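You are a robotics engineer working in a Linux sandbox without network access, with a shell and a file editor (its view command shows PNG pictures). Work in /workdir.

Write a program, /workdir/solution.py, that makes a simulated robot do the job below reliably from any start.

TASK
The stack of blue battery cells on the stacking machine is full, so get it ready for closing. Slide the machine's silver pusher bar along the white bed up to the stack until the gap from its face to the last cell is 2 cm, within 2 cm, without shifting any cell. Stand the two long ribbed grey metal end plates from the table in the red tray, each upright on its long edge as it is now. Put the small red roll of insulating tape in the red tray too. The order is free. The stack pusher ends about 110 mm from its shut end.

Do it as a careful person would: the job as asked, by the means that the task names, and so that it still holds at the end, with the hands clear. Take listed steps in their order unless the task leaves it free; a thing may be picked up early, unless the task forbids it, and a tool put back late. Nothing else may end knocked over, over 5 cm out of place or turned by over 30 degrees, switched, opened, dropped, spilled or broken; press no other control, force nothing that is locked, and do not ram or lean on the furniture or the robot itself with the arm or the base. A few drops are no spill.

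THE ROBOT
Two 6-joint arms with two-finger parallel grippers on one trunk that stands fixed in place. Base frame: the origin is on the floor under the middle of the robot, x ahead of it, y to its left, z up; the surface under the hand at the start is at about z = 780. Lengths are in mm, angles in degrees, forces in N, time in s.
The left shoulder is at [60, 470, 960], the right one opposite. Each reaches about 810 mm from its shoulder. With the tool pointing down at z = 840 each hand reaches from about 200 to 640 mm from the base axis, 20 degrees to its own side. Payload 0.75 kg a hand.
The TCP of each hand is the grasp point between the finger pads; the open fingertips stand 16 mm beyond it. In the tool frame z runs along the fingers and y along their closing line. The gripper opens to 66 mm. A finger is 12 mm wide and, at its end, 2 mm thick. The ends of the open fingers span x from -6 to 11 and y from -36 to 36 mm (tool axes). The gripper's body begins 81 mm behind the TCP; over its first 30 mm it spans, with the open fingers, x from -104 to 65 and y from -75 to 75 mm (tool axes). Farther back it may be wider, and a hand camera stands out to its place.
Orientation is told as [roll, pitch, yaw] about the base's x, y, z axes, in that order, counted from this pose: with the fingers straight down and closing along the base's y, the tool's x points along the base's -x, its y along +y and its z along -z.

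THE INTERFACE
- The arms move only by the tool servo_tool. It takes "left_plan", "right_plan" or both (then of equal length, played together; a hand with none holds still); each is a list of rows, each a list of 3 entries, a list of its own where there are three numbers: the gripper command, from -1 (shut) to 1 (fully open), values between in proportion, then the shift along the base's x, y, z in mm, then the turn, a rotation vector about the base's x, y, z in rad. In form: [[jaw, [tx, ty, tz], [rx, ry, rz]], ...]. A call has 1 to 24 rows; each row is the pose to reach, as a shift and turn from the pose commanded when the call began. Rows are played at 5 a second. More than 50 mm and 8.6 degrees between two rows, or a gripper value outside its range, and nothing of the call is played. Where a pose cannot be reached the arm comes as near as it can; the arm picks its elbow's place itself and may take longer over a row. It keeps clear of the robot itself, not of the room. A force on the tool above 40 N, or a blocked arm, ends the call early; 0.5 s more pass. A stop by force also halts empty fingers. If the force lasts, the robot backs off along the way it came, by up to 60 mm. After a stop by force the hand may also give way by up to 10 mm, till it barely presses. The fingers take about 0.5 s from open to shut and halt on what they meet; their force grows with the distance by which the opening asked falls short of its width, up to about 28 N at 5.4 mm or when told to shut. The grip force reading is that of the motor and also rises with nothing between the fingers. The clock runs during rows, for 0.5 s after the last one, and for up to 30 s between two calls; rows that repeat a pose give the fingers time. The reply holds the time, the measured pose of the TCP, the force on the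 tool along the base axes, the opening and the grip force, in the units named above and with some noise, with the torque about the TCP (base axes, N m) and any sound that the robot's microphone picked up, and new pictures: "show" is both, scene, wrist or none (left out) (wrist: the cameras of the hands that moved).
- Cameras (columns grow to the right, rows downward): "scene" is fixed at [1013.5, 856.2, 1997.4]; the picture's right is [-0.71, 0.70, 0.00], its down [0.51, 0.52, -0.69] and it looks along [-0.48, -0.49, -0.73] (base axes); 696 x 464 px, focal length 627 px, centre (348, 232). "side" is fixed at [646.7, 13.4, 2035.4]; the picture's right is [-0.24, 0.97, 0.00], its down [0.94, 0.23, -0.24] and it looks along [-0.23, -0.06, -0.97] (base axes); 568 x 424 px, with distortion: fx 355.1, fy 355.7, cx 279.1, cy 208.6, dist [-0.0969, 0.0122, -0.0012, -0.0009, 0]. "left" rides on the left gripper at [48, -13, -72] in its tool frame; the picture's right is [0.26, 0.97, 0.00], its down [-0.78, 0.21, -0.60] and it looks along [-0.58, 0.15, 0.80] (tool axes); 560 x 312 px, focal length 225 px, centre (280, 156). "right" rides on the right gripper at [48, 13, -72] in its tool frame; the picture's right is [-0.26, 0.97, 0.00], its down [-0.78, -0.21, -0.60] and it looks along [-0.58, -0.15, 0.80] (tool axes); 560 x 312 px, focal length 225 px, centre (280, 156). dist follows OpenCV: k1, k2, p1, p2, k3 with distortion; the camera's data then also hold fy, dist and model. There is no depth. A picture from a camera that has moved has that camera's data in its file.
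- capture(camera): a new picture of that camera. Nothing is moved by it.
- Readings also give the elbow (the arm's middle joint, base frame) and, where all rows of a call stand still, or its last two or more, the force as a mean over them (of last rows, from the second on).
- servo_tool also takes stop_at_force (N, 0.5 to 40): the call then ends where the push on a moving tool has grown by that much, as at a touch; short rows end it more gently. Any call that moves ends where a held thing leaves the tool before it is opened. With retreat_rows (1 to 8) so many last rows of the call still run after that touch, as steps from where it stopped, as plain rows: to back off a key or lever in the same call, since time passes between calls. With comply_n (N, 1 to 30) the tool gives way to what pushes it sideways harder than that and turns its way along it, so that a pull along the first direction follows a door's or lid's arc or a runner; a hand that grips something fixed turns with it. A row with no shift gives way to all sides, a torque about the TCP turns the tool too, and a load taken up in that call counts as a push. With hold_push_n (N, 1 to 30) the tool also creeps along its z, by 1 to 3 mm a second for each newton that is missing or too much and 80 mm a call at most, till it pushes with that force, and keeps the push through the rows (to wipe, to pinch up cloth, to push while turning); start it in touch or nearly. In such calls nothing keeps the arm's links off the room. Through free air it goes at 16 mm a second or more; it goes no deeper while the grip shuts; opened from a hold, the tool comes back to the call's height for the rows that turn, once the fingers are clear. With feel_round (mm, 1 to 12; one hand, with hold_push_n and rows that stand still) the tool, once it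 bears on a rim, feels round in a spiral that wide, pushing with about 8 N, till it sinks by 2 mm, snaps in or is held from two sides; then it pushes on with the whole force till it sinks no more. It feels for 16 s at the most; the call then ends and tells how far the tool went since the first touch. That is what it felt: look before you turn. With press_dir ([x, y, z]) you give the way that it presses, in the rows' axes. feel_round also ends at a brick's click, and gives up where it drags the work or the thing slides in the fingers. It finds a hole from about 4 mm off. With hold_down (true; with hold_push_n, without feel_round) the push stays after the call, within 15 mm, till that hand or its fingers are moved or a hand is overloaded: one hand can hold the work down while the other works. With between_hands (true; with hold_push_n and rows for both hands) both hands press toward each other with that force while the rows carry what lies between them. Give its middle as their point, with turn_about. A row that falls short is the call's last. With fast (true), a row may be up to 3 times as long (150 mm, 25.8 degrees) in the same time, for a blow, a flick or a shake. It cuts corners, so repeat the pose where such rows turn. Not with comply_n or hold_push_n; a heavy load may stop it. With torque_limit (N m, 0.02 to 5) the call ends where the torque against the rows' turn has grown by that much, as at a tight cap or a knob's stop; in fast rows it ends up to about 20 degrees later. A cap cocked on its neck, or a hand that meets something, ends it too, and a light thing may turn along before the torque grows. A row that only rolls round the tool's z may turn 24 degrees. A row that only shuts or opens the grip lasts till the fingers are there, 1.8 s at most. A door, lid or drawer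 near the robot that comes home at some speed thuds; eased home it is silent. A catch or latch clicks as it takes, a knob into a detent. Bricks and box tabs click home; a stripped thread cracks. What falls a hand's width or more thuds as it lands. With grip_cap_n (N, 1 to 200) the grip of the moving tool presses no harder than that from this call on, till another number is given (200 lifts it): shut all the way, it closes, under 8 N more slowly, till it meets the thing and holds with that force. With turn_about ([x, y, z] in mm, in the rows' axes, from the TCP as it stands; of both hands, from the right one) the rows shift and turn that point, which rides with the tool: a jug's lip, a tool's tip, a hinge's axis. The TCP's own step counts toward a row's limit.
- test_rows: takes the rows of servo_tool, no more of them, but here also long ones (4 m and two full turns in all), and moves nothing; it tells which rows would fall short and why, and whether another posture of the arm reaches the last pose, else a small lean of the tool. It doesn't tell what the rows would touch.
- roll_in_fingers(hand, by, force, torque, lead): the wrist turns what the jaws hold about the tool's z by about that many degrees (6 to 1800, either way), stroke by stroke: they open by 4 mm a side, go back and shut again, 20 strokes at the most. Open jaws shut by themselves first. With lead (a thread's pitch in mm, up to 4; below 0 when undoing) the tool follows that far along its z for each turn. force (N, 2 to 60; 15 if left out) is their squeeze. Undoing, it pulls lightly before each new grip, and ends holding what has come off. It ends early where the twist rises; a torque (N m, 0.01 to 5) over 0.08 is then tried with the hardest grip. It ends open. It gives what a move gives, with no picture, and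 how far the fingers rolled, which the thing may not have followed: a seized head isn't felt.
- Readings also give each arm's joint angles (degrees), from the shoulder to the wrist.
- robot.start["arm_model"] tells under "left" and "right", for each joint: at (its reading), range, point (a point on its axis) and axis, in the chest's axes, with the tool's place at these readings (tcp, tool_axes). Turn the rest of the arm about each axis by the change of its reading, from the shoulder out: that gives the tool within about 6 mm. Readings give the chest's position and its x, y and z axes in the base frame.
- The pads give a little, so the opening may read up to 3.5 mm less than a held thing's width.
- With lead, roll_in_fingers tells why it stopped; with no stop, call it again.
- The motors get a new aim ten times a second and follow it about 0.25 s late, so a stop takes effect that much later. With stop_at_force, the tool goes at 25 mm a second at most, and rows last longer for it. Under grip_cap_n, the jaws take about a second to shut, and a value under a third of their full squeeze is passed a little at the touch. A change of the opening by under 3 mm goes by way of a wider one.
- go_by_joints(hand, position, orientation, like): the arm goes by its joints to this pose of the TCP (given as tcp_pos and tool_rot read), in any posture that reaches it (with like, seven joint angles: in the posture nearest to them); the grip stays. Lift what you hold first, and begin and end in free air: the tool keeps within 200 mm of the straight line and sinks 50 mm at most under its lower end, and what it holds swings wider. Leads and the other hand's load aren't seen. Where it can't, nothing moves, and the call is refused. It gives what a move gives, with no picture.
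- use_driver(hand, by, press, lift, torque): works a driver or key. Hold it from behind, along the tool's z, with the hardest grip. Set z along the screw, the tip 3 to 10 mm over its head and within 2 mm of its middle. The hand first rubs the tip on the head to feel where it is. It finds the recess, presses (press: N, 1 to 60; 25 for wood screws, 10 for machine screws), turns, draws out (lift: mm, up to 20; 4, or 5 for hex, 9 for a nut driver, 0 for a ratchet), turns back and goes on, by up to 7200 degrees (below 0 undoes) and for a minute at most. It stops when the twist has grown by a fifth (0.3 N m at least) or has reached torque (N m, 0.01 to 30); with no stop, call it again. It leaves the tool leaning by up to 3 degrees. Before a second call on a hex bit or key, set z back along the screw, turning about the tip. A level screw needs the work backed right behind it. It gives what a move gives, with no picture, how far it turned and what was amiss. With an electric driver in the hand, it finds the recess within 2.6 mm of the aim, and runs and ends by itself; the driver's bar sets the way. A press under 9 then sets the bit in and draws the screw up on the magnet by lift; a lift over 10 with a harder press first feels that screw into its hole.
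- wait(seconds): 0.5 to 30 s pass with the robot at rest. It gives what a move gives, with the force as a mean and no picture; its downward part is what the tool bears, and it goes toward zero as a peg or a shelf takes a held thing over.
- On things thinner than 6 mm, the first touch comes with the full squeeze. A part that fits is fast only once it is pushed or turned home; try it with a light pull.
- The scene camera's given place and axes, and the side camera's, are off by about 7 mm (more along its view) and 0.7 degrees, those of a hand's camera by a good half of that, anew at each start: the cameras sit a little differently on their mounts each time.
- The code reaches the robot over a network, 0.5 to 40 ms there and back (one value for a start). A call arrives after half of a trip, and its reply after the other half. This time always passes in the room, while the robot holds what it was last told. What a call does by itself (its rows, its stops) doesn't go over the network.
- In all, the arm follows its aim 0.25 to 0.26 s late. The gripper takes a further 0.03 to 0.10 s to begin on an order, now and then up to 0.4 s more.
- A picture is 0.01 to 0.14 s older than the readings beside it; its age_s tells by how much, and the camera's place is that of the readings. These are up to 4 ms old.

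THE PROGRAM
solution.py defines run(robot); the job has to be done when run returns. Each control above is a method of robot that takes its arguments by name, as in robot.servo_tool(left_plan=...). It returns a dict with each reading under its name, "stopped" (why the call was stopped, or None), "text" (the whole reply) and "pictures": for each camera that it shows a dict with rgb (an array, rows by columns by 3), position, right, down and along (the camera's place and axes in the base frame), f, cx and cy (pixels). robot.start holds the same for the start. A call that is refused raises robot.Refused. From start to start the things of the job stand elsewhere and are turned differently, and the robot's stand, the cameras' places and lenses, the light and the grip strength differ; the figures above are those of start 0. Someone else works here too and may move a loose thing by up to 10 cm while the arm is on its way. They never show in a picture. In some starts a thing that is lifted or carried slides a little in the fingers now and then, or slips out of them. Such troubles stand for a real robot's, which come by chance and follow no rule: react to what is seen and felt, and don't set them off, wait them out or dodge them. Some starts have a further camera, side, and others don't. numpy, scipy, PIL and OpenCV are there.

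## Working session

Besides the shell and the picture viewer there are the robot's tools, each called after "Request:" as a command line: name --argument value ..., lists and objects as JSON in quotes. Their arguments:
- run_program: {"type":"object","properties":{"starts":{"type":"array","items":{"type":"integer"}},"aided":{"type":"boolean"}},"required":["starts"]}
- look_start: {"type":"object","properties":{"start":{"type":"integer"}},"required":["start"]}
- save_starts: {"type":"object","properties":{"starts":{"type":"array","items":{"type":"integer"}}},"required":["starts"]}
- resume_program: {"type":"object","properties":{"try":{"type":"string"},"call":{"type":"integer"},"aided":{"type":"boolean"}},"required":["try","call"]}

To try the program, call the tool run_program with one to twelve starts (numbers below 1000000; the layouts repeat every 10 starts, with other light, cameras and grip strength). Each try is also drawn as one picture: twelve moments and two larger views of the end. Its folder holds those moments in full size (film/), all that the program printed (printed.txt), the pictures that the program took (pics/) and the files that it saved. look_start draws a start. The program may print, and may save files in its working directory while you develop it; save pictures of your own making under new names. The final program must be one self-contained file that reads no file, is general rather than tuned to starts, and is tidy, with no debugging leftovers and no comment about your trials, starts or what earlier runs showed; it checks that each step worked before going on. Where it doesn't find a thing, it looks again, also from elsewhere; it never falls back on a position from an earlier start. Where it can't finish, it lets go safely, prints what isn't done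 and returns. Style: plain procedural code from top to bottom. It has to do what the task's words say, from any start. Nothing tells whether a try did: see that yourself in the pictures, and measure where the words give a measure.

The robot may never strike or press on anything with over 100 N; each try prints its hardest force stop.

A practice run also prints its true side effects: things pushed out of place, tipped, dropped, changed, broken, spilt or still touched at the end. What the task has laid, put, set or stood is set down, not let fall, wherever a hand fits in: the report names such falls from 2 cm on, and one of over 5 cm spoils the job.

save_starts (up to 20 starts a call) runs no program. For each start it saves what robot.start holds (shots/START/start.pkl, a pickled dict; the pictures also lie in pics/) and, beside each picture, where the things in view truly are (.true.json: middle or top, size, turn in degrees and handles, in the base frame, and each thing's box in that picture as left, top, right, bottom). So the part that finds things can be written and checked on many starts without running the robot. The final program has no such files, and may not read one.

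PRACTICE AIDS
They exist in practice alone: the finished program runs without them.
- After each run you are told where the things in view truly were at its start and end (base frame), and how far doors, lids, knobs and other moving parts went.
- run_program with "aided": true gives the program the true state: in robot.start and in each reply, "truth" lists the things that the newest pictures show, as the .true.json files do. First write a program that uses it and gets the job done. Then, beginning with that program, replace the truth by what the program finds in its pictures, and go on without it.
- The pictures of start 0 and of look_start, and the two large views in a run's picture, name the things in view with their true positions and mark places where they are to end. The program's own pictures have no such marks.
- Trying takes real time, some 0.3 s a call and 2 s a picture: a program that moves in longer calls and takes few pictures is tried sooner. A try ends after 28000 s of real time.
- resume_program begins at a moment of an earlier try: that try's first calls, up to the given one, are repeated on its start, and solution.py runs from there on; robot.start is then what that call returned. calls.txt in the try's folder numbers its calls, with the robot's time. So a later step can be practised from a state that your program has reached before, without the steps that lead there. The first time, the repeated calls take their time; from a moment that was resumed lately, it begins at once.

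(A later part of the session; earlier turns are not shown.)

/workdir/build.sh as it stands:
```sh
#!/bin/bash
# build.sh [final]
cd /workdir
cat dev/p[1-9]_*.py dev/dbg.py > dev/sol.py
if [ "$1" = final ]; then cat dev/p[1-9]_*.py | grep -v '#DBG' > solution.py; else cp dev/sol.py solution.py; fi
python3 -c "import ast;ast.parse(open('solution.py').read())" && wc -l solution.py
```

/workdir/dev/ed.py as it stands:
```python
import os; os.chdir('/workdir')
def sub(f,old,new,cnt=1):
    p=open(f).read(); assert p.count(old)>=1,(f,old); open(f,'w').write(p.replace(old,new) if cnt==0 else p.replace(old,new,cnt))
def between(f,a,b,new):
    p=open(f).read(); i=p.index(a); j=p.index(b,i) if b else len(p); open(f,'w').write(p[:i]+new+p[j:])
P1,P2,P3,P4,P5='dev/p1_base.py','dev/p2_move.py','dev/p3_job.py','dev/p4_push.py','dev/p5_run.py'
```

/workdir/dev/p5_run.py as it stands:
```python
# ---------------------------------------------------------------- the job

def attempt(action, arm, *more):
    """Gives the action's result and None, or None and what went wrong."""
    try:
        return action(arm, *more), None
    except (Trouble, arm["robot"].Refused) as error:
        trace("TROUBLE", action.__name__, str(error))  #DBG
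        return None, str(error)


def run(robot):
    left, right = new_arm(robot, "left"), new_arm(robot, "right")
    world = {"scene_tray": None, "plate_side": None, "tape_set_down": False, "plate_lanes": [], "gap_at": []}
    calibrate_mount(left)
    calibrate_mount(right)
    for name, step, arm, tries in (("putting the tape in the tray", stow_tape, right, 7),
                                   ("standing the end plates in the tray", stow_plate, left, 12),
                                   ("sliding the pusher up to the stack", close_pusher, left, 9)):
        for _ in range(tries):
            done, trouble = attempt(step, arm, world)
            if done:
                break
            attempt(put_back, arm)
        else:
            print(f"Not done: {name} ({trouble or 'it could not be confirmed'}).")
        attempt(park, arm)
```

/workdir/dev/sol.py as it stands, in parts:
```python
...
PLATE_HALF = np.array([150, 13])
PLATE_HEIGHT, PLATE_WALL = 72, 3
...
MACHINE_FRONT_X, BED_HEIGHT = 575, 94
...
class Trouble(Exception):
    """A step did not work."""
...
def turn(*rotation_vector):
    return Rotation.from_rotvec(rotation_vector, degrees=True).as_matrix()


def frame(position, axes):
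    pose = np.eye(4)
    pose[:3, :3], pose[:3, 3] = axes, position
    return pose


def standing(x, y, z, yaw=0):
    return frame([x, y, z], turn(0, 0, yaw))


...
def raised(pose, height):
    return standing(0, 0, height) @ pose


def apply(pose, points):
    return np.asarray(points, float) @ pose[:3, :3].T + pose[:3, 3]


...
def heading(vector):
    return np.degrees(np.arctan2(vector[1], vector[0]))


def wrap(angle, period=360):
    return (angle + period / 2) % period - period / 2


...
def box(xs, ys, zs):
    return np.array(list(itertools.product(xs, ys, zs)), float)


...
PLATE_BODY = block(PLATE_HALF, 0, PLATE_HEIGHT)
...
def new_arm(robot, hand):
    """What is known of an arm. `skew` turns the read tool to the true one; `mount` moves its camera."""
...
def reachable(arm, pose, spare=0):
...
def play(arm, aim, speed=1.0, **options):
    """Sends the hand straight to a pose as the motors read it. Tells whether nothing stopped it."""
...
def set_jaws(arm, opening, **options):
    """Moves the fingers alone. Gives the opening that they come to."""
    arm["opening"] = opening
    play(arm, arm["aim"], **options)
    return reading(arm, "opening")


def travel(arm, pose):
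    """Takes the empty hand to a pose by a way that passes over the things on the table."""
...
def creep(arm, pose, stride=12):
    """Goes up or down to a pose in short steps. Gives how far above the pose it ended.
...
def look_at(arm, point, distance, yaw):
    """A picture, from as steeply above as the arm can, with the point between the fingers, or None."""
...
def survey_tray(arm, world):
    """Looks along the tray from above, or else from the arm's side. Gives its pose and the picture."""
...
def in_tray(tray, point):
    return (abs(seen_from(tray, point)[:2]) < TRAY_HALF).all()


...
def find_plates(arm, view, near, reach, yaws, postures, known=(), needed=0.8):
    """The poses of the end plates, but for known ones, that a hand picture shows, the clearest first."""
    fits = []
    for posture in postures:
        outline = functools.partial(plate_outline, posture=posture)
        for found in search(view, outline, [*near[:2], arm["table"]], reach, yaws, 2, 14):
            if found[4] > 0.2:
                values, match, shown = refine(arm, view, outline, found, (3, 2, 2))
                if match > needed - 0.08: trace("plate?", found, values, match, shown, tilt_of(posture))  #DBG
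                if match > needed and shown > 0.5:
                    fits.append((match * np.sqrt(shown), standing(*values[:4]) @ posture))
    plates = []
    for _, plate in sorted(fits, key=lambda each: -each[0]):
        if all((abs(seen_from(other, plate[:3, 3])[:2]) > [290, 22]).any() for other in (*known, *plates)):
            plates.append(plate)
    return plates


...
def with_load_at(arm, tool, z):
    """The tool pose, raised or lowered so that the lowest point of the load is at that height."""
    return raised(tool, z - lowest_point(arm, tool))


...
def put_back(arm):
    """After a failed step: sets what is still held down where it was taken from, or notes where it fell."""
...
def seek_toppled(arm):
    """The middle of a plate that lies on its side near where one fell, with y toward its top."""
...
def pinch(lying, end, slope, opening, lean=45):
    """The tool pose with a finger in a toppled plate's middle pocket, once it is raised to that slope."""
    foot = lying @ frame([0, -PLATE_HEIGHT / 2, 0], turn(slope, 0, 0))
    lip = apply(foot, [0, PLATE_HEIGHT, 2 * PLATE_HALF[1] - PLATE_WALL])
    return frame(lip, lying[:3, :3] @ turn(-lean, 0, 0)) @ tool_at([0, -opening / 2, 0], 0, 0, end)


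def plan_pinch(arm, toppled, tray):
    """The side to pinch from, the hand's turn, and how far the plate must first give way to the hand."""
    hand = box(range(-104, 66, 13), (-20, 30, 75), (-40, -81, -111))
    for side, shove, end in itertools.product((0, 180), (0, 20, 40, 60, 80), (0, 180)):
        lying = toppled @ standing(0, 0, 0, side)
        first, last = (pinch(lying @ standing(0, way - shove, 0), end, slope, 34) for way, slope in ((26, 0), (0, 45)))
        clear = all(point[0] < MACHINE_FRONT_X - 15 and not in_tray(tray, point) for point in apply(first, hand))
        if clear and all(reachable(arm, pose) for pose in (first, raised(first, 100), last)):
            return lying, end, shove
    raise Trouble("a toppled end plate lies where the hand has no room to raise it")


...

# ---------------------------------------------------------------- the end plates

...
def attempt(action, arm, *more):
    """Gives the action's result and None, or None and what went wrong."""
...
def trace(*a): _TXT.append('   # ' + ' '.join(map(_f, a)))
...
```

```bash
cd /workdir/dev; python3 - <<'E'
from ed import *
sub(P2,'''    fits = []
    for posture in postures:''','''    fits, cell = [], 1 if reach < 30 else 2
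    for posture in postures:''')
sub(P2,'reach, yaws, 2, 14)','reach, yaws, cell, 14)')
E
cd ..; for r in 017_start504:240:262 017_start506:212:262; do IFS=: read a b c <<< $r; echo $a; awk -v b=$b -v c=$c '/^[0-9]+ /{n=$1} n>=b&&n<=c' runs/$a/trace.txt | grep -v 'capture\|watch\|calibrate\|# tape' | cut -c1-190; done
```

```text
017_start504
240 l t277 d[0 0 0] p[393.2 438.8 1084.0] r[-1.9 21.3 -70.7] F[17 -6  7] o65.5 PIC TRUE plate [375.0, 384.0, 793.0] -20.0 90 PUSH -150.0
241 l t281 d[-64 80 0] p[330.4 521.4 1086.5] r[0.70 21.8 -0.90] F[16  3  6] o65.5
242 l t281 d[0 0 0] p[330.1 521.4 1086.3] r[0.60 21.9 -0.80] F[16  1  6] o65.5 PIC TRUE plate [375.0, 384.0, 793.0] -20.0 90
243 l t285 d[9 -265 0] p[333.5 258 1090.8] r[0.90 21.1 -30.2] F[-14  10  -9] o65.5
244 l t286 d[0 0 0] p[334 256.8 1090.8] r[0.90 21.1 -30.2] F[-15  12 -10] o65.5 PIC TRUE plate [415.0, 124.0, 820.0] 83.0 0
   # plate? [418.0 126.0 782.1 354.0 0.61] [418.9 124.9 781.4 352.7 -0.31 -0.02 0.00] 1.00 0.73 0.00
245 l t289 d[-20 124 -80.0] p[316.1 377.9 1007.6] r[-1.3 21.4 -73.9] F[12 -8  4] o65.5
246 l t290 d[0 0 0] p[315.9 378.4 1007.0] r[-1.2 21.3 -74.0] F[13 -9  4] o65.5 PIC TRUE plate [375.0, 384.0, 793.0] -20.0 90
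   # flank [376.9 387.4 781.9 -85.3] 0.72
247 l t291 d[26 60 -0] p[342.7 437.2 1007.9] r[-2 20.8 -85.7] F[15 -7  4] o65.5
248 l t292 d[0 0 0] p[343.2 439 1007.4] r[-2.2 20.8 -86.1] F[13 -6  3] o65.5 PIC TRUE plate [375.0, 384.0, 793.0] -20.0 90
   # flank [376.9 387.4 781.9 -85.3] 0.83
   # pinch [376.9 387.4 781.9] 4.66 180 0
249 l t295 d[47 -26 -47.0] p[384.6 415.6 964.6] r[24 10.4 7.0] F[-15   7  -3] o65.5
250 l t298 d[43 -24 -43.0] p[428.7 390.1 919.9] r[47 -0.60 93.1] F[-22   3  -1] o65.5
251 l t299 d[0 0 -5.0] p[429.1 389.9 917.3] r[47.1 -0.80 93.4] F[-14   2   2] o65.5
252 l t300 d[-2 2 -17.0] p[429.7 390.7 903.2] r[46.4 -0.60 93.8] F[ 5 -1  5] o33.6
253 l t301 d[-3 1 -19.0] p[425.8 391.7 883.7] r[46.4 -0.70 93.8] F[ 5 -1  5] o33.6
254 l t302 d[1 -0 -17.0] p[426.5 391.4 877.6] r[46.1 -0.80 93.9] F[ 1 -1 21] o33.6
255 l t303 d[-0 -0 10.0] p[426.2 391.3 878.0] r[46.3 -0.80 93.9] F[-5  1 10] o33.6
   # TROUBLE stow_plate the fingers met something beside the toppled end plate
257 l t305 d[4 -2 47.0] p[427.4 390.9 905.9] r[49.3 -1.7 93.5] F[-6  1 -8] o33.6
258 l t308 d[-111 -295 125.0] p[321.2 97 1042.6] r[2.4 10.3 -6.9] F[-15  19 -10] o65.9
259 l t309 d[0 0 0] p[321.4 96.3 1042.9] r[2.3 10.3 -7.1] F[-15  20 -11] o65.9 PIC TRUE plate [415.0, 124.0, 820.0] 83.0 0
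   # plate? [419.6 128.6 781.9 -7.4 0.93] [420.9 129.8 780.8 -7.4 0.13 -0.38 -0.00] 0.98 1.00 0.00
   # stowed [3.6 13.8 2.9] 0
262 l t313 d[-7 287 47.0] p[316.7 376.5 1089.9] r[-1.3 21.4 -74.1] F[13 -9  8] o65.9
017_start506
212 l t260 d[-64 80 0] p[328.4 518.4 1088.3] r[-2 21.6 1.0] F[16  3  7] o66.3
213 l t260 d[0 0 0] p[328 518.4 1088.1] r[-2 21.7 1.2] F[16  3  7] o66.3 PIC TRUE plate [378.0, 330.0, 793.0] -72.0 90
214 l t264 d[9 -265 0] p[331.6 255.8 1092.9] r[-1.2 21.4 -27.9] F[-14  10 -11] o66.3
215 l t265 d[0 0 0] p[332.1 254.6 1092.8] r[-1.2 21.4 -27.9] F[-14  11 -11] o66.3 PIC TRUE plate [378.0, 330.0, 793.0] -72.0 90
216 l t268 d[-36 64 -80.0] p[298.2 315.5 1007.7] r[-2.7 21.3 -56.5] F[13 -9  2] o66.3
217 l t269 d[0 0 0] p[297.8 316 1007.2] r[-2.6 21.3 -56.6] F[12 -9  2] o66.3 PIC TRUE plate [378.0, 330.0, 793.0] -72.0 90
   # flank [372.4 327.5 781.5 101.6] 0.56
218 l t270 d[32 55 -0] p[327.2 370.4 1007.6] r[-3.3 19.6 -77.0] F[14 -9  4] o66.3
219 l t270 d[0 0 0] p[327.5 371 1007.5] r[-3.2 19.7 -77.1] F[13 -8  4] o66.3 PIC TRUE plate [378.0, 330.0, 793.0] -72.0 90
   # flank [374.4 327.5 781.5 279.6] 0.79
   # pinch [374.4 327.5 781.5] 9.56 180 0
220 l t274 d[51 -21 -46.0] p[376.9 351.9 965.3] r[23.9 9.2 15.4] F[-17   8  -4] o66.3
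221 l t277 d[47 -19 -43.0] p[422.6 332.5 921.3] r[48 -0.40 101.3] F[-22   3   0] o66.3
222 l t278 d[0 0 -6.0] p[424.5 331.9 918.4] r[47.6 -0.20 101.7] F[-3  0  5] o66.3
223 l t279 d[-1 4 -17.0] p[425.6 335 902.2] r[47.3 -0.10 101.6] F[ 5 -2  6] o34.1
224 l t280 d[-2 1 -18.0] p[424.3 336.2 884.5] r[47.3 -0.10 101.6] F[ 5 -1  6] o34.1
225 l t281 d[-1 -0 -17.0] p[424.7 335.9 877.1] r[46.8 -0.10 101.8] F[ 9 -2 18] o34.1
226 l t282 d[1 0 10.0] p[424.3 336 877.6] r[47 -0.10 101.7] F[ 0 -1  6] o34.1
   # TROUBLE stow_plate the fingers met something beside the toppled end plate
228 l t283 d[3 -4 48.0] p[423.2 333.8 905.6] r[50.1 -1.5 101.2] F[-4  1 -9] o34.1
229 l t287 d[-152 -314 116.0] p[276.1 19.8 1034.7] r[1 7.7 -5.1] F[-14  27 -12] o66.1
230 l t288 d[0 0 0] p[276.2 19 1034.5] r[1 7.8 -5.2] F[-15  26 -13] o66.1 PIC TRUE plate [372.0, 57.0, 820.0] 80.0 0
   # plate? [373.0 61.7 782.0 -9.3 0.82] [374.5 62.1 780.9 -9.8 0.37 -0.20 0.00] 0.98 1.00 0.00
   # stowed [1.6 14.7 2.9] 0
233 l t291 d[20 301 56.0] p[296.7 311.6 1089.9] r[-2.6 20.9 -56.6] F[ 13 -10   5] o66.1
234 l t292 d[0 0 0] p[296.1 313.6 1089.9] r[-2.6 21 -56.8] F[ 12 -11   6] o66.1 PIC TRUE plate [378.0, 330.0, 793.0] -72.0 90
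235 l t296 d[11 147 -1.0] p[306.4 461.2 1091.1] r[-2.4 17.6 -88.4] F[12 -4  7] o66.1
236 l t296 d[0 0 0] p[306.5 462.1 1091.0] r[-2.3 17.7 -88.4] F[12 -5  8] o66.1 PIC TRUE plate [378.0, 330.0, 793.0] -72.0 90
237 l t301 d[38 -87 -0] p[340.4 380.2 1092.2] r[-0.80 22.1 1.6] F[-14   3  -9] o66.1
238 l t302 d[0 0 0] p[340.5 380 1092.4] r[-0.80 22.1 1.9] F[-13   3  -7] o66.1 PIC TRUE plate [378.0, 330.0, 793.0] -72.0 90
239 l t306 d[44 60 0] p[391.2 436.7 1086.5] r[-3.3 19.1 -68.3] F[17 -5  8] o66.1
240 l t307 d[0 0 0] p[391.6 437.3 1085.4] r[-3.3 19.1 -68.9] F[12 -4  6] o66.1 PIC TRUE plate [378.0, 330.0, 793.0] -72.0 90 PUSH -150.0
241 l t311 d[-64 80 0] p[328.9 518.7 1087.4] r[-1.9 21.6 1.0] F[16  3  5] o66.1
242 l t312 d[0 0 0] p[328.6 518.8 1087.3] r[-2 21.6 1.1] F[17  2  5] o66.1 PIC TRUE plate [378.0, 330.0, 793.0] -72.0 90
243 l t315 d[9 -265 0] p[331.6 257.2 1090.1] r[-1.4 21.8 -28.0] F[-15  10 -11] o66.1
244 l t316 d[0 0 0] p[332.9 255.6 1090.0] r[-1.4 21.8 -28.1] F[-15  11 -11] o66.1 PIC TRUE plate [378.0, 330.0, 793.0] -72.0 90
245 l t319 d[-36 64 -80.0] p[298.6 316 1008.2] r[-2.8 21.3 -56.4] F[13 -8  3] o66.1
246 l t320 d[0 0 0] p[297.8 316.3 1007.5] r[-2.7 21.3 -56.5] F[14 -8  4] o66.1 PIC TRUE plate [378.0, 330.0, 793.0] -72.0 90
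   # flank [372.4 327.5 781.5 101.6] 0.59
247 l t321 d[32 55 -0] p[328.2 371.1 1006.5] r[-3.2 19.5 -76.8] F[14 -9  4] o66.1
248 l t321 d[0 0 0] p[328.3 371.9 1006.8] r[-3.2 19.5 -76.9] F[13 -9  3] o66.1 PIC TRUE plate [378.0, 330.0, 793.0] -72.0 90
   # flank [374.4 327.5 781.5 279.6] 0.83
   # pinch [374.4 327.5 781.5] 9.56 180 0
249 l t325 d[51 -21 -46.0] p[375.8 352.4 965.6] r[23.9 9.2 15.3] F[-16   7  -5] o66.1
250 l t328 d[47 -19 -43.0] p[423 332.8 923.0] r[47.7 -0.50 101.3] F[-19   3   1] o66.1
251 l t329 d[0 0 -6.0] p[424.6 332.2 919.0] r[47.7 -0.30 101.8] F[-9  2  4] o66.1
252 l t330 d[-1 4 -17.0] p[425.4 334.4 903.3] r[47.4 -0.20 101.7] F[ 6 -3  6] o34.1
253 l t331 d[-2 1 -18.0] p[423 336.3 883.5] r[47.4 -0.20 101.7] F[ 5 -1  5] o34.1
254 l t332 d[1 -0 -16.0] p[423.7 336.3 877.0] r[47.2 -0.30 101.8] F[-4  2 17] o34.1
255 l t333 d[-0 -0 -26.0] p[423.5 334.6 876.1] r[46.8 -1 102.6] F[-13   2   2] o34.1 !stopped in row 4 (left hand): the force on the tool passed its limit at 57 N (the readings are from afte
   # TROUBLE stow_plate the left arm was stopped: stopped in row 4 (left hand): the force on the tool passed its limit at 57 N (the readings are from after the stop); the commanded pose is n
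257 l t334 d[0 0 46.0] p[423 335.7 907.2] r[48.1 -1.3 102.1] F[-4  1 -8] o34.1
258 l t338 d[-152 -313 116.0] p[277.3 24.6 1038.0] r[-1 8.6 -5.9] F[-14  25 -12] o65.8
259 l t339 d[0 0 0] p[276.6 23.7 1038.4] r[-1.1 8.6 -6.3] F[-14  26 -12] o65.8 PIC TRUE plate [372.0, 57.0, 820.0] 80.0 0
   # plate? [371.3 62.0 782.2 -9.3 0.83] [375.1 61.8 781.3 -9.7 0.27 -0.33 0.00] 0.98 1.00 0.00
   # stowed [2.0 14.2 3.0] 0
262 l t342 d[20 301 56.0] p[299.6 315.6 1091.6] r[-4.8 21.8 -57.5] F[ 14 -10   6] o65.8
```

```bash
cd /workdir; ls runs/017_start506 runs/017_start506/film; for r in 017_start500:205:242 017_start500:296:332; do IFS=: read a b c <<< $r; echo $a; awk -v b=$b -v c=$c '/^[0-9]+ /{n=$1} n>=b&&n<=c' runs/$a/trace.txt | grep -v 'capture\|watch\|calibrate\|# tape' | cut -c1-170; done
```

```text
runs/017_start506:
calls.txt
film
film.png
log.pkl
pics
printed.txt
solution.py
trace.txt

runs/017_start506/film:
00_0s.png
01_51s.png
02_110s.png
03_229s.png
04_288s.png
05_380s.png
06_447s.png
07_500s.png
08_552s.png
09_605s.png
10_659s.png
11_779s.png
017_start500
205 l t244 d[-64 80 0] p[326.8 522.8 1089.7] r[-3.3 18.7 -3.1] F[14  2  5] o65.8
206 l t244 d[0 0 0] p[326.5 522.8 1089.6] r[-3.4 18.7 -2.9] F[14  2  5] o65.8 PIC TRUE plate [373.0, 344.0, 806.0] -67.0 90
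207 l t248 d[9 -265 0] p[330.3 257.6 1094.0] r[-3.5 18.9 -32.6] F[-12   8  -9] o65.8
208 l t249 d[0 0 0] p[330.5 256.3 1093.7] r[-3.4 19.1 -32.6] F[-14  11 -10] o65.8 PIC TRUE plate [373.0, 344.0, 806.0] -67.0 90
   # plate? [394.0 108.0 781.9 350.0 0.42] [394.8 109.0 782.1 349.0 -0.06 -0.10 0.00] 0.97 0.61 0.00
209 l t252 d[-30 62 -80.0] p[302.4 315.8 1010.2] r[-3.7 18.6 -55.6] F[11 -8  3] o65.8
210 l t252 d[0 0 0] p[302.7 317.6 1009.6] r[-3.4 18.7 -55.8] F[ 8 -5  0] o65.8 PIC TRUE plate [373.0, 344.0, 806.0] -67.0 90
   # flank [373.3 336.9 781.4 116.8] 0.63
211 l t254 d[15 53 0] p[317.8 367 1010.7] r[-3.4 17.8 -66.0] F[13 -8  3] o65.8
212 l t254 d[0 0 0] p[317.9 368 1010.4] r[-3.4 17.9 -66.0] F[12 -7  3] o65.8 PIC TRUE plate [373.0, 344.0, 806.0] -67.0 90
   # flank [373.3 336.9 781.4 116.8] 0.69
   # pinch [373.3 336.9 781.4] 26.79 180 0
213 l t258 d[51 -6 -45.0] p[363.5 365.5 968.0] r[22.2 10.4 25.1] F[-13   5  -3] o65.8
214 l t261 d[51 -6 -45.0] p[418.3 359.6 926.6] r[45.8 3.3 116.0] F[3 0 6] o65.8
215 l t262 d[0 0 -6.0] p[418.1 359.1 920.7] r[45.9 3.2 116.5] F[3 0 5] o65.8
216 l t263 d[-0 0 -17.0] p[418.2 358.7 903.1] r[45.8 3.4 116.9] F[ 5 -1  5] o33.6
217 l t264 d[-0 1 -17.0] p[416.5 359.5 885.9] r[45.8 3.4 116.9] F[3 0 6] o33.6
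218 l t265 d[1 -0 -17.0] p[417.7 359.9 868.8] r[46 3.3 116.9] F[-2  0  4] o33.6
219 l t266 d[0 -0 -18.0] p[419.2 359.3 851.5] r[45.8 3.4 117.0] F[4 0 5] o33.6
220 l t268 d[-1 0 -18.0] p[416.5 359.6 833.4] r[45.8 3.4 117.0] F[ 4 -1  4] o33.6
221 l t269 d[1 -0 -17.0] p[417.1 360.1 819.9] r[46.2 3.5 116.9] F[-10   1  11] o34.1
222 l t269 d[1 -1 -3.0] p[418.7 360.3 818.7] r[46.1 3.8 116.8] F[-13   3  15] o35.0
223 l t270 d[-1 -1 -2.0] p[418.9 360.3 818.4] r[46.1 3.9 116.7] F[-12   4  20] o35.4
224 l t271 d[-1 -1 -2.0] p[419.7 360.2 818.1] r[46 4.3 116.7] F[ 8  4 22] o35.3
225 l t272 d[-6 -3 -0] p[418.5 360.1 818.8] r[45.4 4.6 117.0] F[20  7 20] o35.2
226 l t273 d[-9 -5 0] p[411.1 358.3 818.6] r[45.3 4.5 117.6] F[21  8 20] o35.2
227 l t273 d[-5 -5 0] p[405 354.2 818.5] r[45.5 4.4 117.4] F[19 10 21] o35.3
228 l t274 d[-3 -3 0] p[401.2 349.4 818.6] r[45.7 4.5 117.3] F[18  8 20] o35.3
229 l t275 d[-4 -0 0] p[399 348.4 818.7] r[45.4 4.6 117.5] F[19  9 22] o35.3
230 l t276 d[-6 -1 0] p[393.3 346.8 818.5] r[45.5 4.5 117.7] F[19  8 20] o35.0
231 l t276 d[-4 -2 0] p[389.8 345.6 818.6] r[45.4 4.5 117.7] F[21  7 20] o35.0
232 l t277 d[-0 -1 0] p[389.4 345.4 818.6] r[45.3 4.5 117.7] F[20  8 20] o35.0
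233 l t278 d[-0 -0 0] p[389.4 345.2 818.6] r[45.4 4.5 117.7] F[16  8 21] o35.0
234 l t279 d[2 1 1.0] p[385.6 342.1 811.8] r[45.8 3.9 117.0] F[-5  3 10] o22.5
235 l t280 d[5 4 11.0] p[385.3 344 816.0] r[46.8 3 116.9] F[-11   2   2] o12.4
236 l t281 d[2 0 14.0] p[384.5 344.6 820.8] r[47.7 2.3 116.9] F[-5  1 -7] o0.2
237 l t282 d[-6 -5 19.0] p[384.9 340.7 840.1] r[47.2 2.6 116.9] F[15 -1 -8] o0.2
238 l t283 d[-18 -7 8.0] p[365.6 332.3 851.0] r[47.4 2.5 116.7] F[15 -1 -6] o0.2
   # TROUBLE stow_plate the wall of the toppled end plate is not between the fingers
   # scene tray [413.1 116.0 781.4 172.9] 0.80
240 l t285 d[-1 2 64.0] p[361.7 334.4 913.9] r[49.9 0.40 116.1] F[-2  2 -8] o0.2
241 l t289 d[-33 -243 132.0] p[334.1 91.6 1052.9] r[-2.5 15.9 -8.8] F[-16  19 -10] o66.2
242 l t290 d[0 0 0] p[334 91.1 1053.4] r[-2.6 16 -9.0] F[-10  13  -7] o66.2 PIC TRUE plate [393.0, 106.0, 820.0] 80.0 0
017_start500
296 l t375 d[44 60 0] p[388.2 440.4 1086.6] r[-2.8 17 -72.8] F[15 -4  7] o65.6
297 l t376 d[0 0 0] p[388.3 440.8 1086.8] r[-2.7 17 -72.9] F[14 -4  6] o65.6 PIC TRUE plate [397.0, 393.0, 793.0] -135.0 90
298 l t380 d[-64 80 0] p[326.9 522.9 1089.8] r[-3.2 18.9 -3.3] F[14  2  5] o65.6
299 l t381 d[0 0 0] p[326.7 522.8 1089.8] r[-3.3 18.9 -3.2] F[13  1  5] o65.6 PIC TRUE plate [397.0, 393.0, 793.0] -135.0 90
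300 l t384 d[9 -265 0] p[329.9 259.1 1091.2] r[-3.4 18.9 -32.5] F[-12   9 -10] o65.6
301 l t385 d[0 0 0] p[330 257.8 1091.0] r[-3.4 19 -32.6] F[-11   9  -8] o65.6 PIC TRUE plate [393.0, 106.0, 820.0] 80.0 0
   # plate? [392.0 100.0 781.6 350.0 0.50] [390.7 100.5 782.0 349.9 0.01 0.09 0.00] 1.00 0.56 0.00
302 l t388 d[-30 62 -80.0] p[302.5 316.6 1009.8] r[-3.4 19 -55.6] F[11 -8  3] o65.6
303 l t389 d[0 0 0] p[301.8 317.5 1009.2] r[-3.4 19.1 -55.6] F[12 -9  3] o65.6 PIC TRUE plate [397.0, 393.0, 793.0] -135.0 90
   # flank [389.3 388.9 781.4 -43.2] 0.59
304 l t390 d[23 83 0] p[324.7 399.1 1010.6] r[-3.4 18.6 -46.2] F[13 -5  3] o65.6
305 l t391 d[0 0 0] p[324.7 399.8 1010.5] r[-3.3 18.6 -46.1] F[13 -6  3] o65.6 PIC TRUE plate [397.0, 393.0, 793.0] -135.0 90
   # flank [393.3 386.9 781.4 -43.2] 0.70
   # pinch [393.3 386.9 781.4] 46.79 180 0
306 l t394 d[52 11 -45.0] p[372.4 412.9 968.3] r[22.2 10.7 44.9] F[-14   2  -4] o65.6
307 l t398 d[52 11 -45.0] p[427.6 424.9 927.2] r[45.8 3.2 135.9] F[5 0 5] o65.6
308 l t399 d[0 0 -6.0] p[427.8 424.2 921.0] r[45.9 3.1 136.3] F[3 0 6] o65.6
309 l t400 d[-0 -1 -17.0] p[426.7 423.6 903.9] r[45.9 3.3 136.7] F[3 0 5] o33.9
310 l t401 d[1 -0 -18.0] p[427.6 423.4 884.1] r[46.4 2.8 136.9] F[-8 -1  3] o33.9
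311 l t402 d[-0 -0 -15.0] p[430 423.5 870.3] r[46.1 3.1 136.8] F[2 1 4] o33.9
312 l t403 d[-2 -0 -19.0] p[426.4 422.8 851.0] r[46 3.1 136.9] F[5 1 4] o33.9
313 l t404 d[1 1 -17.0] p[425.9 422.7 834.1] r[46.3 2.9 136.8] F[-3  0  4] o33.9
314 l t405 d[2 1 -18.0] p[425.1 422.8 816.0] r[46.5 2.7 136.7] F[-9 -1  5] o33.9
315 l t406 d[2 1 0] p[427.2 423.3 814.1] r[46.4 2.8 136.7] F[-16  -3   3] o33.9
316 l t407 d[0 0 2.0] p[427 423.3 814.4] r[46.5 2.8 136.6] F[-14  -2   2] o33.9
317 l t408 d[1 0 2.0] p[427.4 423.2 815.9] r[46.7 2.7 136.6] F[-13  -3   0] o33.9
318 l t408 d[0 0 1.0] p[427.5 423.3 816.0] r[46.7 2.7 136.6] F[-13  -2   0] o33.9
319 l t409 d[-3 -3 0] p[427.4 423.1 815.9] r[46.7 2.7 136.6] F[ 9  2 -1] o33.9
320 l t410 d[-6 -6 1.0] p[418.9 416.8 810.6] r[47.4 2.1 136.6] F[15  3 -6] o33.8
321 l t411 d[-1 -3 6.0] p[418.3 413.7 815.2] r[47.2 2 136.7] F[14  3 -8] o34.0
322 l t411 d[-3 -4 1.0] p[414.7 410.1 817.5] r[47.4 1.9 136.6] F[17  3 -8] o34.0
323 l t412 d[-3 -3 -1.0] p[412.5 407.4 816.0] r[47.3 1.9 136.7] F[16  4 -7] o34.1
324 l t413 d[-4 -4 0] p[407.9 404.3 815.6] r[47.3 1.7 136.7] F[17  4 -9] o34.1
325 l t414 d[-2 -4 1.0] p[404.7 399.4 815.7] r[47.3 1.7 136.6] F[ 17   3 -10] o34.2
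326 l t414 d[1 1 1.0] p[404.5 399.3 815.7] r[47.3 1.7 136.6] F[ 4  2 -9] o34.2
327 l t415 d[1 1 1.0] p[404.6 399.2 815.9] r[47.3 1.6 136.7] F[  2   1 -10] o34.2
328 l t416 d[3 3 1.0] p[407.2 400.1 819.4] r[47.4 1.9 136.5] F[-6 -2 -6] o22.4
329 l t418 d[-1 1 4.0] p[406.2 401.1 821.2] r[47.9 1.7 136.7] F[0 0 0] o11.8 !stopped in row 1 (left hand): the held thing left the tool; the commanded pose is now the me
   # TROUBLE stow_plate the left arm was stopped: stopped in row 1 (left hand): the held thing left the tool; the commanded pose is now the measured one
331 l t419 d[0 0 101.0] p[404.5 402.5 911.8] r[49 0.80 136.5] F[-2 -1 -7] o11.6
332 l t424 d[-73 -311 132.0] p[336 91.6 1054.7] r[-3.6 16.9 -9.4] F[-16  19 -11] o65.6
```

```bash
cd /workdir; for r in 016_start503:66:84; do IFS=: read a b c <<< $r; echo $a; awk -v b=$b -v c=$c '/^[0-9]+ /{n=$1} n>=b&&n<=c' runs/$a/trace.txt | grep -v 'capture\|watch\|calibrate' | cut -c1-200; done; grep -h "passed its limit" runs/01[0-7]*/trace.txt | wc -l; grep -l "passed its limit" runs/01[0-7]*/trace.txt; cat dev/x1.py | head -30
```

```text
016_start503
66 r t72 d[0 0 0] p[321.4 50.5 826.1] r[-4 -2 93.5] F[2 5 6] o13.4 PIC TRUE  tape [349.0, 39.0, 815.0] 180.0 180
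   # hold [-0.22 0.11 0.07 0.20 0.25 -0.01] 1.00 1
   # held at [346.2 51.9 813.1] 42.10 0.48
67 r t72 d[0 -0 -8.0] p[321.2 50.4 818.3] r[-4 -2 93.5] F[3 7 6] o13.4
68 r t73 d[0 -0 -7.0] p[320.9 49.9 811.0] r[-4 -2 93.5] F[3 6 5] o13.4
69 r t74 d[0 0 0] p[321.2 49.6 810.6] r[-4.1 -1.9 93.6] F[1 4 6] o29.5
70 r t75 d[0 0 11.0] p[320.5 48.3 809.4] r[-3.9 -1.6 94.0] F[ 8 16  0] o29.5
71 r t76 d[1 1 24.0] p[319.1 44.5 817.8] r[-3 0 94.0] F[-4 -7 -7] o29.5
72 r t77 d[2 5 27.0] p[322.7 51.7 851.6] r[-3.4 -0.60 93.9] F[ -8 -14  -6] o29.5
73 r t78 d[-1 -2 4.0] p[322.1 50.7 851.0] r[-3.3 -0.40 93.9] F[16 32 -2] o29.5
74 r t79 d[-1 -1 5.0] p[321.6 49.7 852.3] r[-3.2 -0.30 93.9] F[17 32 -3] o29.5
75 r t80 d[-0 -0 3.0] p[320.6 48 852.4] r[-2.9 0.10 93.9] F[ 5 10 -7] o29.5
76 r t80 d[1 2 2.0] p[320.6 49.1 857.7] r[-3 0 93.9] F[-4 -8 -7] o29.5
78 r t82 d[-2 -3 41.0] p[320.3 49.6 914.2] r[-2.8 0 94.2] F[-12 -24  -6] o29.5
79 r t83 d[-123 54 31.0] p[305.4 57.5 908.9] r[-2.5 -2.2 82.6] F[-14 -31  -5] o65.5 !stopped in row 4 (right hand): the force on the tool passed its limit at 40 N (the readings are from after the stop
   # TROUBLE stow_tape the right arm was stopped: stopped in row 4 (right hand): the force on the tool passed its limit at 40 N (the readings are from after the stop); the commanded pose is now the me
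81 r t86 d[-108 46 44.0] p[198.8 102.5 952.3] r[0.10 -28.6 11.0] F[ -2 -31  -6] o65.5
82 r t86 d[0 0 0] p[199.1 102.5 952.5] r[0.10 -28.7 10.9] F[ -2 -33  -5] o65.5 PIC TRUE  tape [348.0, 38.0, 793.0] 179.0 180
   # tape [346.5 49.8 788.6 0.00 0.98] [343.0 51.0 788.0 -0.00 0.08 -0.10 0.00] 1.00 1.00
8
runs/010_start28/trace.txt
runs/016_start503/trace.txt
runs/016_start508/trace.txt
runs/017_start506/trace.txt

def _run(robot):
    arm = new_arm(robot, "left")
    world = {"scene_tray": None, "plate_side": None, "gap_at": []}
    survey_tray(arm, world)
    look_at(arm, np.array([330, 420, 800.]), 250, -81)
    u = [u for u in arm["reply"]["truth"] if u["name"] == "ribbed end plate" and u["tilt"] > 45][0]
    # frame: x along the plate, y outward of the pockets' mouth, origin under the mouth
    yaw = wrap(u["yaw"], 180) - 90
    mouth = standing(*u["centre"][:2], 780, yaw) @ standing(0, 36, 0)
    def tool(lean): return tool_at([0, 0, 24.5], -lean, 0, 0) @ standing(-2, 0, 0)
    grip = mouth @ tool(45)
    for back in (150, 100, 60, 30):
        p = grip @ standing(0, -10, -back)
        print(back, reachable(arm, p))
        move(arm, p, 0.6); look(arm)
        arm["opening"] = 30 if back < 110 else 66
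    for back in (24, 18, 12, 6, 0, -2, -2):
        send(arm, standing(*np.clip(lead(arm), -12, 12)) @ as_read(arm, grip @ standing(0, -10, -back)), 0.2)
        look(arm)
    grip = grip @ standing(0, -10, 2)
    hinge = apply(mouth, [0, -72, 0]); axis = mouth[:3, 0]
    lip = apply(mouth, [0, 0, 24.5])
    def go(p): send(arm, standing(*np.clip(lead(arm), -12, 12)) @ as_read(arm, p), 0.2)
    for opening, angle, off in ((20, 0, -7), (12, 10, -4), (0, 20, -3), (0, 30, -2), (0, 40, 0), (0, 50, 0), (0, 60, 0), (0, 70, 0), (0, 80, 0), (0, 90, 0)):
        at = apply(about(hinge, turn(*axis * angle)), lip)
        p = frame(at, (mouth @ tool(min(45, 90 - angle)))[:3, :3]) @ standing(-2, off, 2)
        arm["opening"] = opening
        go(p); look(arm)
    let_go(arm, 14); look(arm)
```

```bash
cd /workdir/dev; python3 - <<'E'
from ed import *
between(P3,'def plan_pinch','# ---------------------------------------------------------------- the end plates','''def plan_pinch(arm, lying, tray):
    """The hand's turn for the pinch, and how far the plate must first give way to the leaning hand."""
    hand = box(range(-104, 66, 13), (-20, 30, 75), (-40, -81, -150))
    for shove, end in itertools.product((0, 20, 40, 60, 80), (0, 180)):
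        first = pinch(lying @ standing(0, 26 - shove, 0), end, 0, 34)
        last = pinch(lying @ standing(0, -shove, 0), end, 45, 0)
        clear = all(point[0] < MACHINE_FRONT_X - 15 and not in_tray(tray, point) for point in apply(first, hand))
        if clear and all(reachable(arm, pose) for pose in (first, raised(first, 100), last)):
            return end, shove
    raise Trouble("a toppled end plate lies where the hand has no room to raise it")


def raise_plate(arm, tray):
    """Stands a toppled plate up on the table, or first shoves it to where the hand has room for that."""
    lying = seek_toppled(arm)
    end, shove = plan_pinch(arm, lying, tray)
    trace("pinch", lying[:3, 3], heading(lying[:, 1]), end, shove)  #DBG
    opening, lean, depth = (0, 0, shove + 5) if shove else (34, 45, 8)
    way_in = [pinch(lying @ standing(0, way, 0), end, 0, opening, lean) for way in np.linspace(26, -depth, 8)]
    travel(arm, raised(way_in[0], 100))
    arm["opening"] = opening
    if creep(arm, way_in[0], 15) > 6:
        raise Trouble("the fingers met something beside the toppled end plate")
    lying = lying @ standing(0, -depth, 0)
    foot = lying @ standing(0, -PLATE_HEIGHT / 2, 0)
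    arm["drops"].insert(0, foot)
    for pose in way_in + way_in[-1:] * 2:
        nudge(arm, pose)
    if shove:
        return
    for slope in range(5, 36, 6):
        nudge(arm, pinch(lying, end, slope, opening) @ standing(0, 0, slope / 5))
    if abs(set_jaws(arm, 0) - PLATE_WALL) > 2:
        raise Trouble("the wall of the toppled end plate is not between the fingers")
    plate = foot @ frame([0, 0, 0], turn(-45, 0, 0)) @ standing(0, -PLATE_HALF[1], 0)
    arm["load"] = {"body": PLATE_BODY, "pose": np.linalg.inv(pinch(lying, end, 45, PLATE_WALL)) @ plate,
                   "home": pinch(lying, end, 45, 0, 0)}
    for lean in range(40, -1, -8):
        nudge(arm, with_load_at(arm, pinch(lying, end, 45, 0, lean), arm["table"] + 8))
    put_back(arm)


''')
E
cat > x3.py <<'E'

# practice harness: begins with a toppled plate on the table
_nudge, _raise = nudge, raise_plate
def nudge(arm, pose):
    _nudge(arm, pose)
    if arm.get("spy") and pose[2, 3] < 890: play(arm, arm["aim"], show="wrist")
def raise_plate(arm, tray):
    arm["spy"] = True
    try: _raise(arm, tray)
    finally: arm["spy"] = False
def _run(robot):
    arm = new_arm(robot, "left")
    world = {"scene_tray": None, "plate_side": None, "plate_lanes": list(range(-80, 81, 20))}
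    tray, _ = survey_tray(arm, world)
    def toppled():
        look_at(arm, np.array([350, 400, 800.]), 270, -81)
        return [u for u in arm["reply"]["truth"] if u["name"] == "ribbed end plate" and u["tilt"] > 45]
    u = toppled()[0]
    lying = standing(*u["centre"][:2], arm["table"], wrap(u["yaw"], 180) - 90)
    trace("truth", u)
    arm["drops"] = [standing(u["centre"][0] - 49, u["centre"][1], arm["table"], -85)]
    for _ in range(4):
        attempt(raise_plate, arm, tray)
        attempt(put_back, arm)
        if not toppled(): break
E
cd ..; ./build.sh; cat dev/sol.py dev/x3.py > solution.py
```

```text
1138 solution.py
```

Request:
resume_program --try "017_start506" --call 215 --aided true

```text
start 506: the program ran to its end; ended at 377 s after 83 calls; force stops 0; side effects: end plate tipped; end plate was dropped, not set down; ribbed end plate was let fall 10 cm into its place; picture: runs/018_start506/film.png
truly, at the start (base frame, mm): stack pusher middle [788.0, 301.0, 899.0], slid to -150.0 (shut 90.0, open -500.0); ribbed end plate middle [274.0, 456.0, 816.0], turned -4.0 degrees; reject tray middle [371.0, 45.0, 805.0], turned 173.0 degrees; ribbed end plate middle [353.0, 410.0, 816.0], turned 1.0 degrees; insulating tape middle [333.0, -157.0, 789.0], turned 129.0 degrees; stack press button middle [560.0, -485.0, 832.0], slid to -0.0 (shut 0.0, open 5.0); pusher back button middle [560.0, -430.0, 832.0], slid to -0.0 (shut 0.0, open 5.0); cell call button middle [560.0, -540.0, 832.0], slid to -0.0 (shut 0.0, open 5.0); clamp switch middle [560.0, -608.0, 838.0], turned to -45.0 degrees (shut -45.0, open 45.0)
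truly, at the end (base frame, mm): stack pusher middle [788.0, 301.0, 899.0], slid to -149.8 (shut 90.0, open -500.0); ribbed end plate middle [372.0, 57.0, 820.0], turned 80.0 degrees; reject tray middle [371.0, 44.0, 805.0], turned 173.0 degrees; ribbed end plate middle [378.0, 330.0, 793.0], turned -72.0 degrees; insulating tape middle [265.0, 4.0, 793.0], turned 164.0 degrees; busbar middle [425.0, 563.0, 787.0], turned -87.0 degrees; busbar middle [473.0, 563.0, 787.0], turned -91.0 degrees; busbar middle [425.0, 619.0, 787.0], turned -93.0 degrees; busbar tray middle [450.0, 620.0, 790.0], turned -90.0 degrees; busbar middle [473.0, 619.0, 787.0], turned -94.0 degrees; busbar middle [425.0, 675.0, 787.0], turned -94.0 degrees; pusher back button middle [560.0, -430.0, 832.0], slid to -0.0 (shut 0.0, open 5.0); stack press button middle [560.0, -485.0, 832.0], slid to -0.0 (shut 0.0, open 5.0); busbar middle [473.0, 675.0, 787.0], turned -89.0 degrees; cell call button middle [560.0, -540.0, 832.0], slid to -0.0 (shut 0.0, open 5.0); mica board middle [310.0, 750.0, 781.0], turned -90.0 degrees
truly, parts that move: stack pusher slides from 90 (shut) to -500 (open) mm: -150 at the start, -150 to -149.8 on the way, -149.8 at the end; stack press button slides from 0 (shut) to 5 (open) mm: -0 at the start, -0 to -0 on the way, -0 at the end; pusher back button slides from 0 (shut) to 5 (open) mm: -0 at the start, -0 to -0 on the way, -0 at the end; cell call button slides from 0 (shut) to 5 (open) mm: -0 at the start, -0 to -0 on the way, -0 at the end; clamp switch turns from -45 (shut) to 45 (open) degrees: -45 at the start, -45 to -45 on the way, -45 at the end; main switch turns from -90 (shut) to 0 (open) degrees: 0 at the start, 0 to 0 on the way, 0 at the end
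```

```bash
cd /workdir; grep -v 'capture\|watch\|calibrate' runs/018_start506/trace.txt | cut -c1-200 | head -60
```

```text
   # scene tray [389.1 39.8 795.8 172.8] 0.72
2 l t266 d[-61 -237 -55.0] p[272.1 17.7 1034.1] r[0.50 5.3 -7.8] F[-13  26 -12] o65.9
3 l t267 d[0 0 0] p[272.5 16.7 1034.0] r[0.50 5.1 -7.8] F[-13  27 -13] o65.9 PIC TRUE plate [372.0, 57.0, 820.0] 80.0 0
   # mount left [2.6 1.2 1.6 0.04 -0.02 0.03] 1.00
6 l t272 d[29 438 21.0] p[301.8 449.9 1057.2] r[-3.3 18.2 -79.7] F[12 -5  7] o65.9
7 l t272 d[0 0 0] p[301.8 450.9 1056.8] r[-3.3 18.3 -79.7] F[13 -6  6] o65.9 PIC TRUE plate [378.0, 330.0, 793.0] -72.0 90
   # truth {'name': 'ribbed end plate', 'centre': [378.0, 330.0, 793.0], 'size': [26.0, 300.0, 72.0], 'yaw': -72.0, 'tilt': 90, 'foot_top_z': [780.0, 806.0]}
8 l t273 d[-12 -73 -47.0] p[289.5 385.3 1017.0] r[-2.1 18 -83.4] F[ 2 -1  7] o65.9
9 l t274 d[0 0 0] p[289.5 384.4 1016.5] r[-2.2 18.1 -83.5] F[2 0 7] o65.9 PIC TRUE plate [378.0, 330.0, 793.0] -72.0 90
   # flank [375.0 330.0 781.3 99.0] 0.78
10 l t275 d[42 -3 0] p[327.3 380.6 1011.6] r[-2.9 18.7 -80.2] F[-12   6  -7] o65.9
11 l t276 d[0 0 0] p[327.7 380.5 1011.2] r[-3 18.7 -80.2] F[-12   7  -6] o65.9 PIC TRUE plate [378.0, 330.0, 793.0] -72.0 90
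   # flank [377.0 328.0 781.3 99.0] 0.80
   # pinch [377.0 328.0 781.3] 9.00 180 0
12 l t279 d[50 -23 -46.0] p[377.3 356 964.0] r[23.5 9.4 13.6] F[-15   7  -4] o65.9
13 l t282 d[46 -21 -43.0] p[424.1 333.3 921.0] r[47.2 -0.10 100.6] F[-22   4   0] o65.9
14 l t283 d[0 0 -6.0] p[425.2 332.8 917.7] r[47.3 0.10 101.0] F[-10   0   3] o65.9
15 l t284 d[1 3 -14.0] p[428.5 335.2 904.4] r[46.9 0.30 101.1] F[ 6 -1  5] o34.0
16 l t285 d[-2 1 -16.0] p[425.8 335.5 889.2] r[46.8 0.30 101.3] F[ 6 -1  6] o34.0
17 l t286 d[0 0 0] p[425.7 335.6 888.5] r[46.9 0.20 101.3] F[ 3 -1  5] o34.0 PIC TRUE plate [378.0, 330.0, 793.0] -72.0 90
18 l t286 d[1 0 -14.0] p[427.4 335.3 879.0] r[46.7 0.30 101.3] F[ 7 -2 14] o34.0
19 l t287 d[0 0 0] p[427.4 335.3 878.9] r[46.7 0.30 101.3] F[ 8 -2 13] o34.0 PIC TRUE plate [378.0, 330.0, 793.0] -72.0 90
20 l t288 d[-1 1 -19.0] p[427.9 335.2 876.0] r[45.6 0.40 101.6] F[-1  0 33] o34.0
21 l t289 d[0 0 0] p[427.9 335.1 876.0] r[45.6 0.40 101.6] F[-3 -1 33] o34.0 PIC TRUE plate [378.0, 330.0, 793.0] -72.0 90
22 l t290 d[3 -1 21.0] p[426.9 335.5 878.2] r[46.4 0.30 101.2] F[-23   3   9] o34.0
   # TROUBLE raise_plate the fingers met something beside the toppled end plate
23 l t291 d[-1 -3 48.0] p[424.1 336.2 903.1] r[49.1 -0.80 100.7] F[-4  1 -8] o34.0
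24 l t295 d[-66 63 71.0] p[362.9 394.4 986.8] r[22.2 10.9 8.1] F[16 -7  2] o66.0
25 l t298 d[-61 58 66.0] p[304.6 452.9 1056.5] r[-2.8 18.1 -79.6] F[14 -5  5] o66.0
26 l t299 d[0 0 0] p[304.2 453.4 1056.6] r[-2.9 18 -80.0] F[13 -5  5] o66.0 PIC TRUE plate [378.0, 330.0, 793.0] -72.0 90
27 l t300 d[-12 -73 -47.0] p[290.2 384.5 1014.0] r[-2.3 18.5 -83.4] F[ 2 -1  8] o66.0
28 l t300 d[0 0 0] p[290.2 383.9 1013.2] r[-2.3 18.6 -83.5] F[3 1 8] o66.0 PIC TRUE plate [378.0, 330.0, 793.0] -72.0 90
   # flank [375.0 328.0 781.3 99.0] 0.76
29 l t302 d[42 -5 0] p[327.3 378 1010.3] r[-2.7 18.6 -80.2] F[-11   5  -6] o66.0
30 l t302 d[0 0 0] p[328.2 377.8 1010.2] r[-2.7 18.6 -80.2] F[-13   6  -4] o66.0 PIC TRUE plate [378.0, 330.0, 793.0] -72.0 90
   # flank [375.0 328.0 781.3 99.0] 0.74
   # pinch [375.0 328.0 781.3] 9.00 180 0
31 l t306 d[49 -22 -46.0] p[376.8 354.9 964.6] r[23.5 9.4 13.7] F[-15   8  -5] o66.0
32 l t309 d[45 -21 -43.0] p[422.1 334.3 921.4] r[47.3 0.10 100.4] F[-22   5   0] o66.0
33 l t309 d[0 0 -6.0] p[423.6 333.6 917.4] r[47.2 0.20 100.9] F[-5  0  4] o66.0
34 l t310 d[1 2 -14.0] p[425.9 334.7 904.1] r[46.8 0.30 101.0] F[ 6 -3  6] o34.2
35 l t311 d[-2 1 -16.0] p[424.3 335.9 888.6] r[46.8 0.20 101.0] F[ 5 -2  6] o34.2
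36 l t312 d[0 0 0] p[424.1 336.1 888.1] r[46.7 0.20 101.1] F[ 5 -2  5] o34.2 PIC TRUE plate [378.0, 330.0, 793.0] -72.0 90
37 l t313 d[0 -0 -14.0] p[424.7 336 877.2] r[46.8 0.20 101.1] F[-1 -1 10] o34.2
38 l t314 d[0 0 0] p[424.7 336 877.2] r[46.7 0.20 101.1] F[-1  1 11] o34.2 PIC TRUE plate [378.0, 330.0, 793.0] -72.0 90
39 l t315 d[-0 -0 -18.0] p[425.5 335.2 875.0] r[45.9 0.10 101.4] F[-4  1 31] o34.2
40 l t315 d[0 0 0] p[425.5 335.1 875.0] r[45.9 0.10 101.5] F[-5  0 30] o34.2 PIC TRUE plate [378.0, 330.0, 793.0] -72.0 90
41 l t316 d[1 -1 18.0] p[424.4 335.7 876.4] r[46.5 0.10 101.2] F[-21   4   6] o34.2
   # TROUBLE raise_plate the fingers met something beside the toppled end plate
42 l t318 d[-1 -2 49.0] p[422 334.7 903.4] r[49.1 -0.90 100.9] F[-4  1 -9] o34.2
43 l t321 d[-64 63 71.0] p[362.3 394.2 985.5] r[22.2 11.1 7.9] F[17 -7  3] o65.7
44 l t324 d[-60 58 66.0] p[304 452.2 1055.0] r[-3.1 18.1 -79.7] F[13 -4  4] o65.7
45 l t325 d[0 0 0] p[303.7 452.5 1055.0] r[-3.2 18.1 -79.8] F[11 -4  2] o65.7 PIC TRUE plate [378.0, 330.0, 793.0] -72.0 90
46 l t326 d[-12 -73 -47.0] p[289.8 383.8 1015.8] r[-2.2 18.2 -83.2] F[ 2 -1  7] o65.7
47 l t327 d[0 0 0] p[289.5 382.8 1014.3] r[-2.2 18.2 -83.6] F[1 0 6] o65.7 PIC TRUE plate [378.0, 330.0, 793.0] -72.0 90
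   # flank [375.0 328.0 781.3 -81.0] 0.78
48 l t328 d[42 -5 0] p[326.8 376.5 1009.9] r[-2.7 18.7 -80.1] F[-12   6  -7] o65.7
49 l t328 d[0 0 0] p[327.3 376.5 1009.8] r[-2.7 18.7 -80.0] F[-12   6  -5] o65.7 PIC TRUE plate [378.0, 330.0, 793.0] -72.0 90
   # flank [377.0 328.0 781.3 99.0] 0.78
   # pinch [377.0 328.0 781.3] 9.00 180 0
```

```bash
cd /workdir/dev; python3 - <<'E'
from ed import *
between(P3,'def plan_pinch','def raise_plate','''def plan_pinch(arm, toppled, tray):
    """The hand's turn for the pinch, and how far the plate must first give way to the leaning hand."""
    under_hand = box(range(-104, 105, 26), range(40, 206, 33), [0])
    for shove, end in itertools.product(range(0, 91, 15), (0, 180)):
        lying = toppled @ standing(0, -shove, 0)
        first, last = pinch(lying @ standing(0, 26, 0), end, 0, 34), pinch(lying, end, 45, 0)
        clear = all(point[0] < MACHINE_FRONT_X - 15 and not in_tray(tray, point) for point in apply(lying, under_hand))
        if clear and all(reachable(arm, pose) for pose in (first, raised(first, 100), last)):
            return end, shove
    raise Trouble("a toppled end plate lies where the hand has no room to raise it")


''')
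E
cd ..; ./build.sh; cat dev/sol.py dev/x3.py > solution.py
```

```text
1138 solution.py
```

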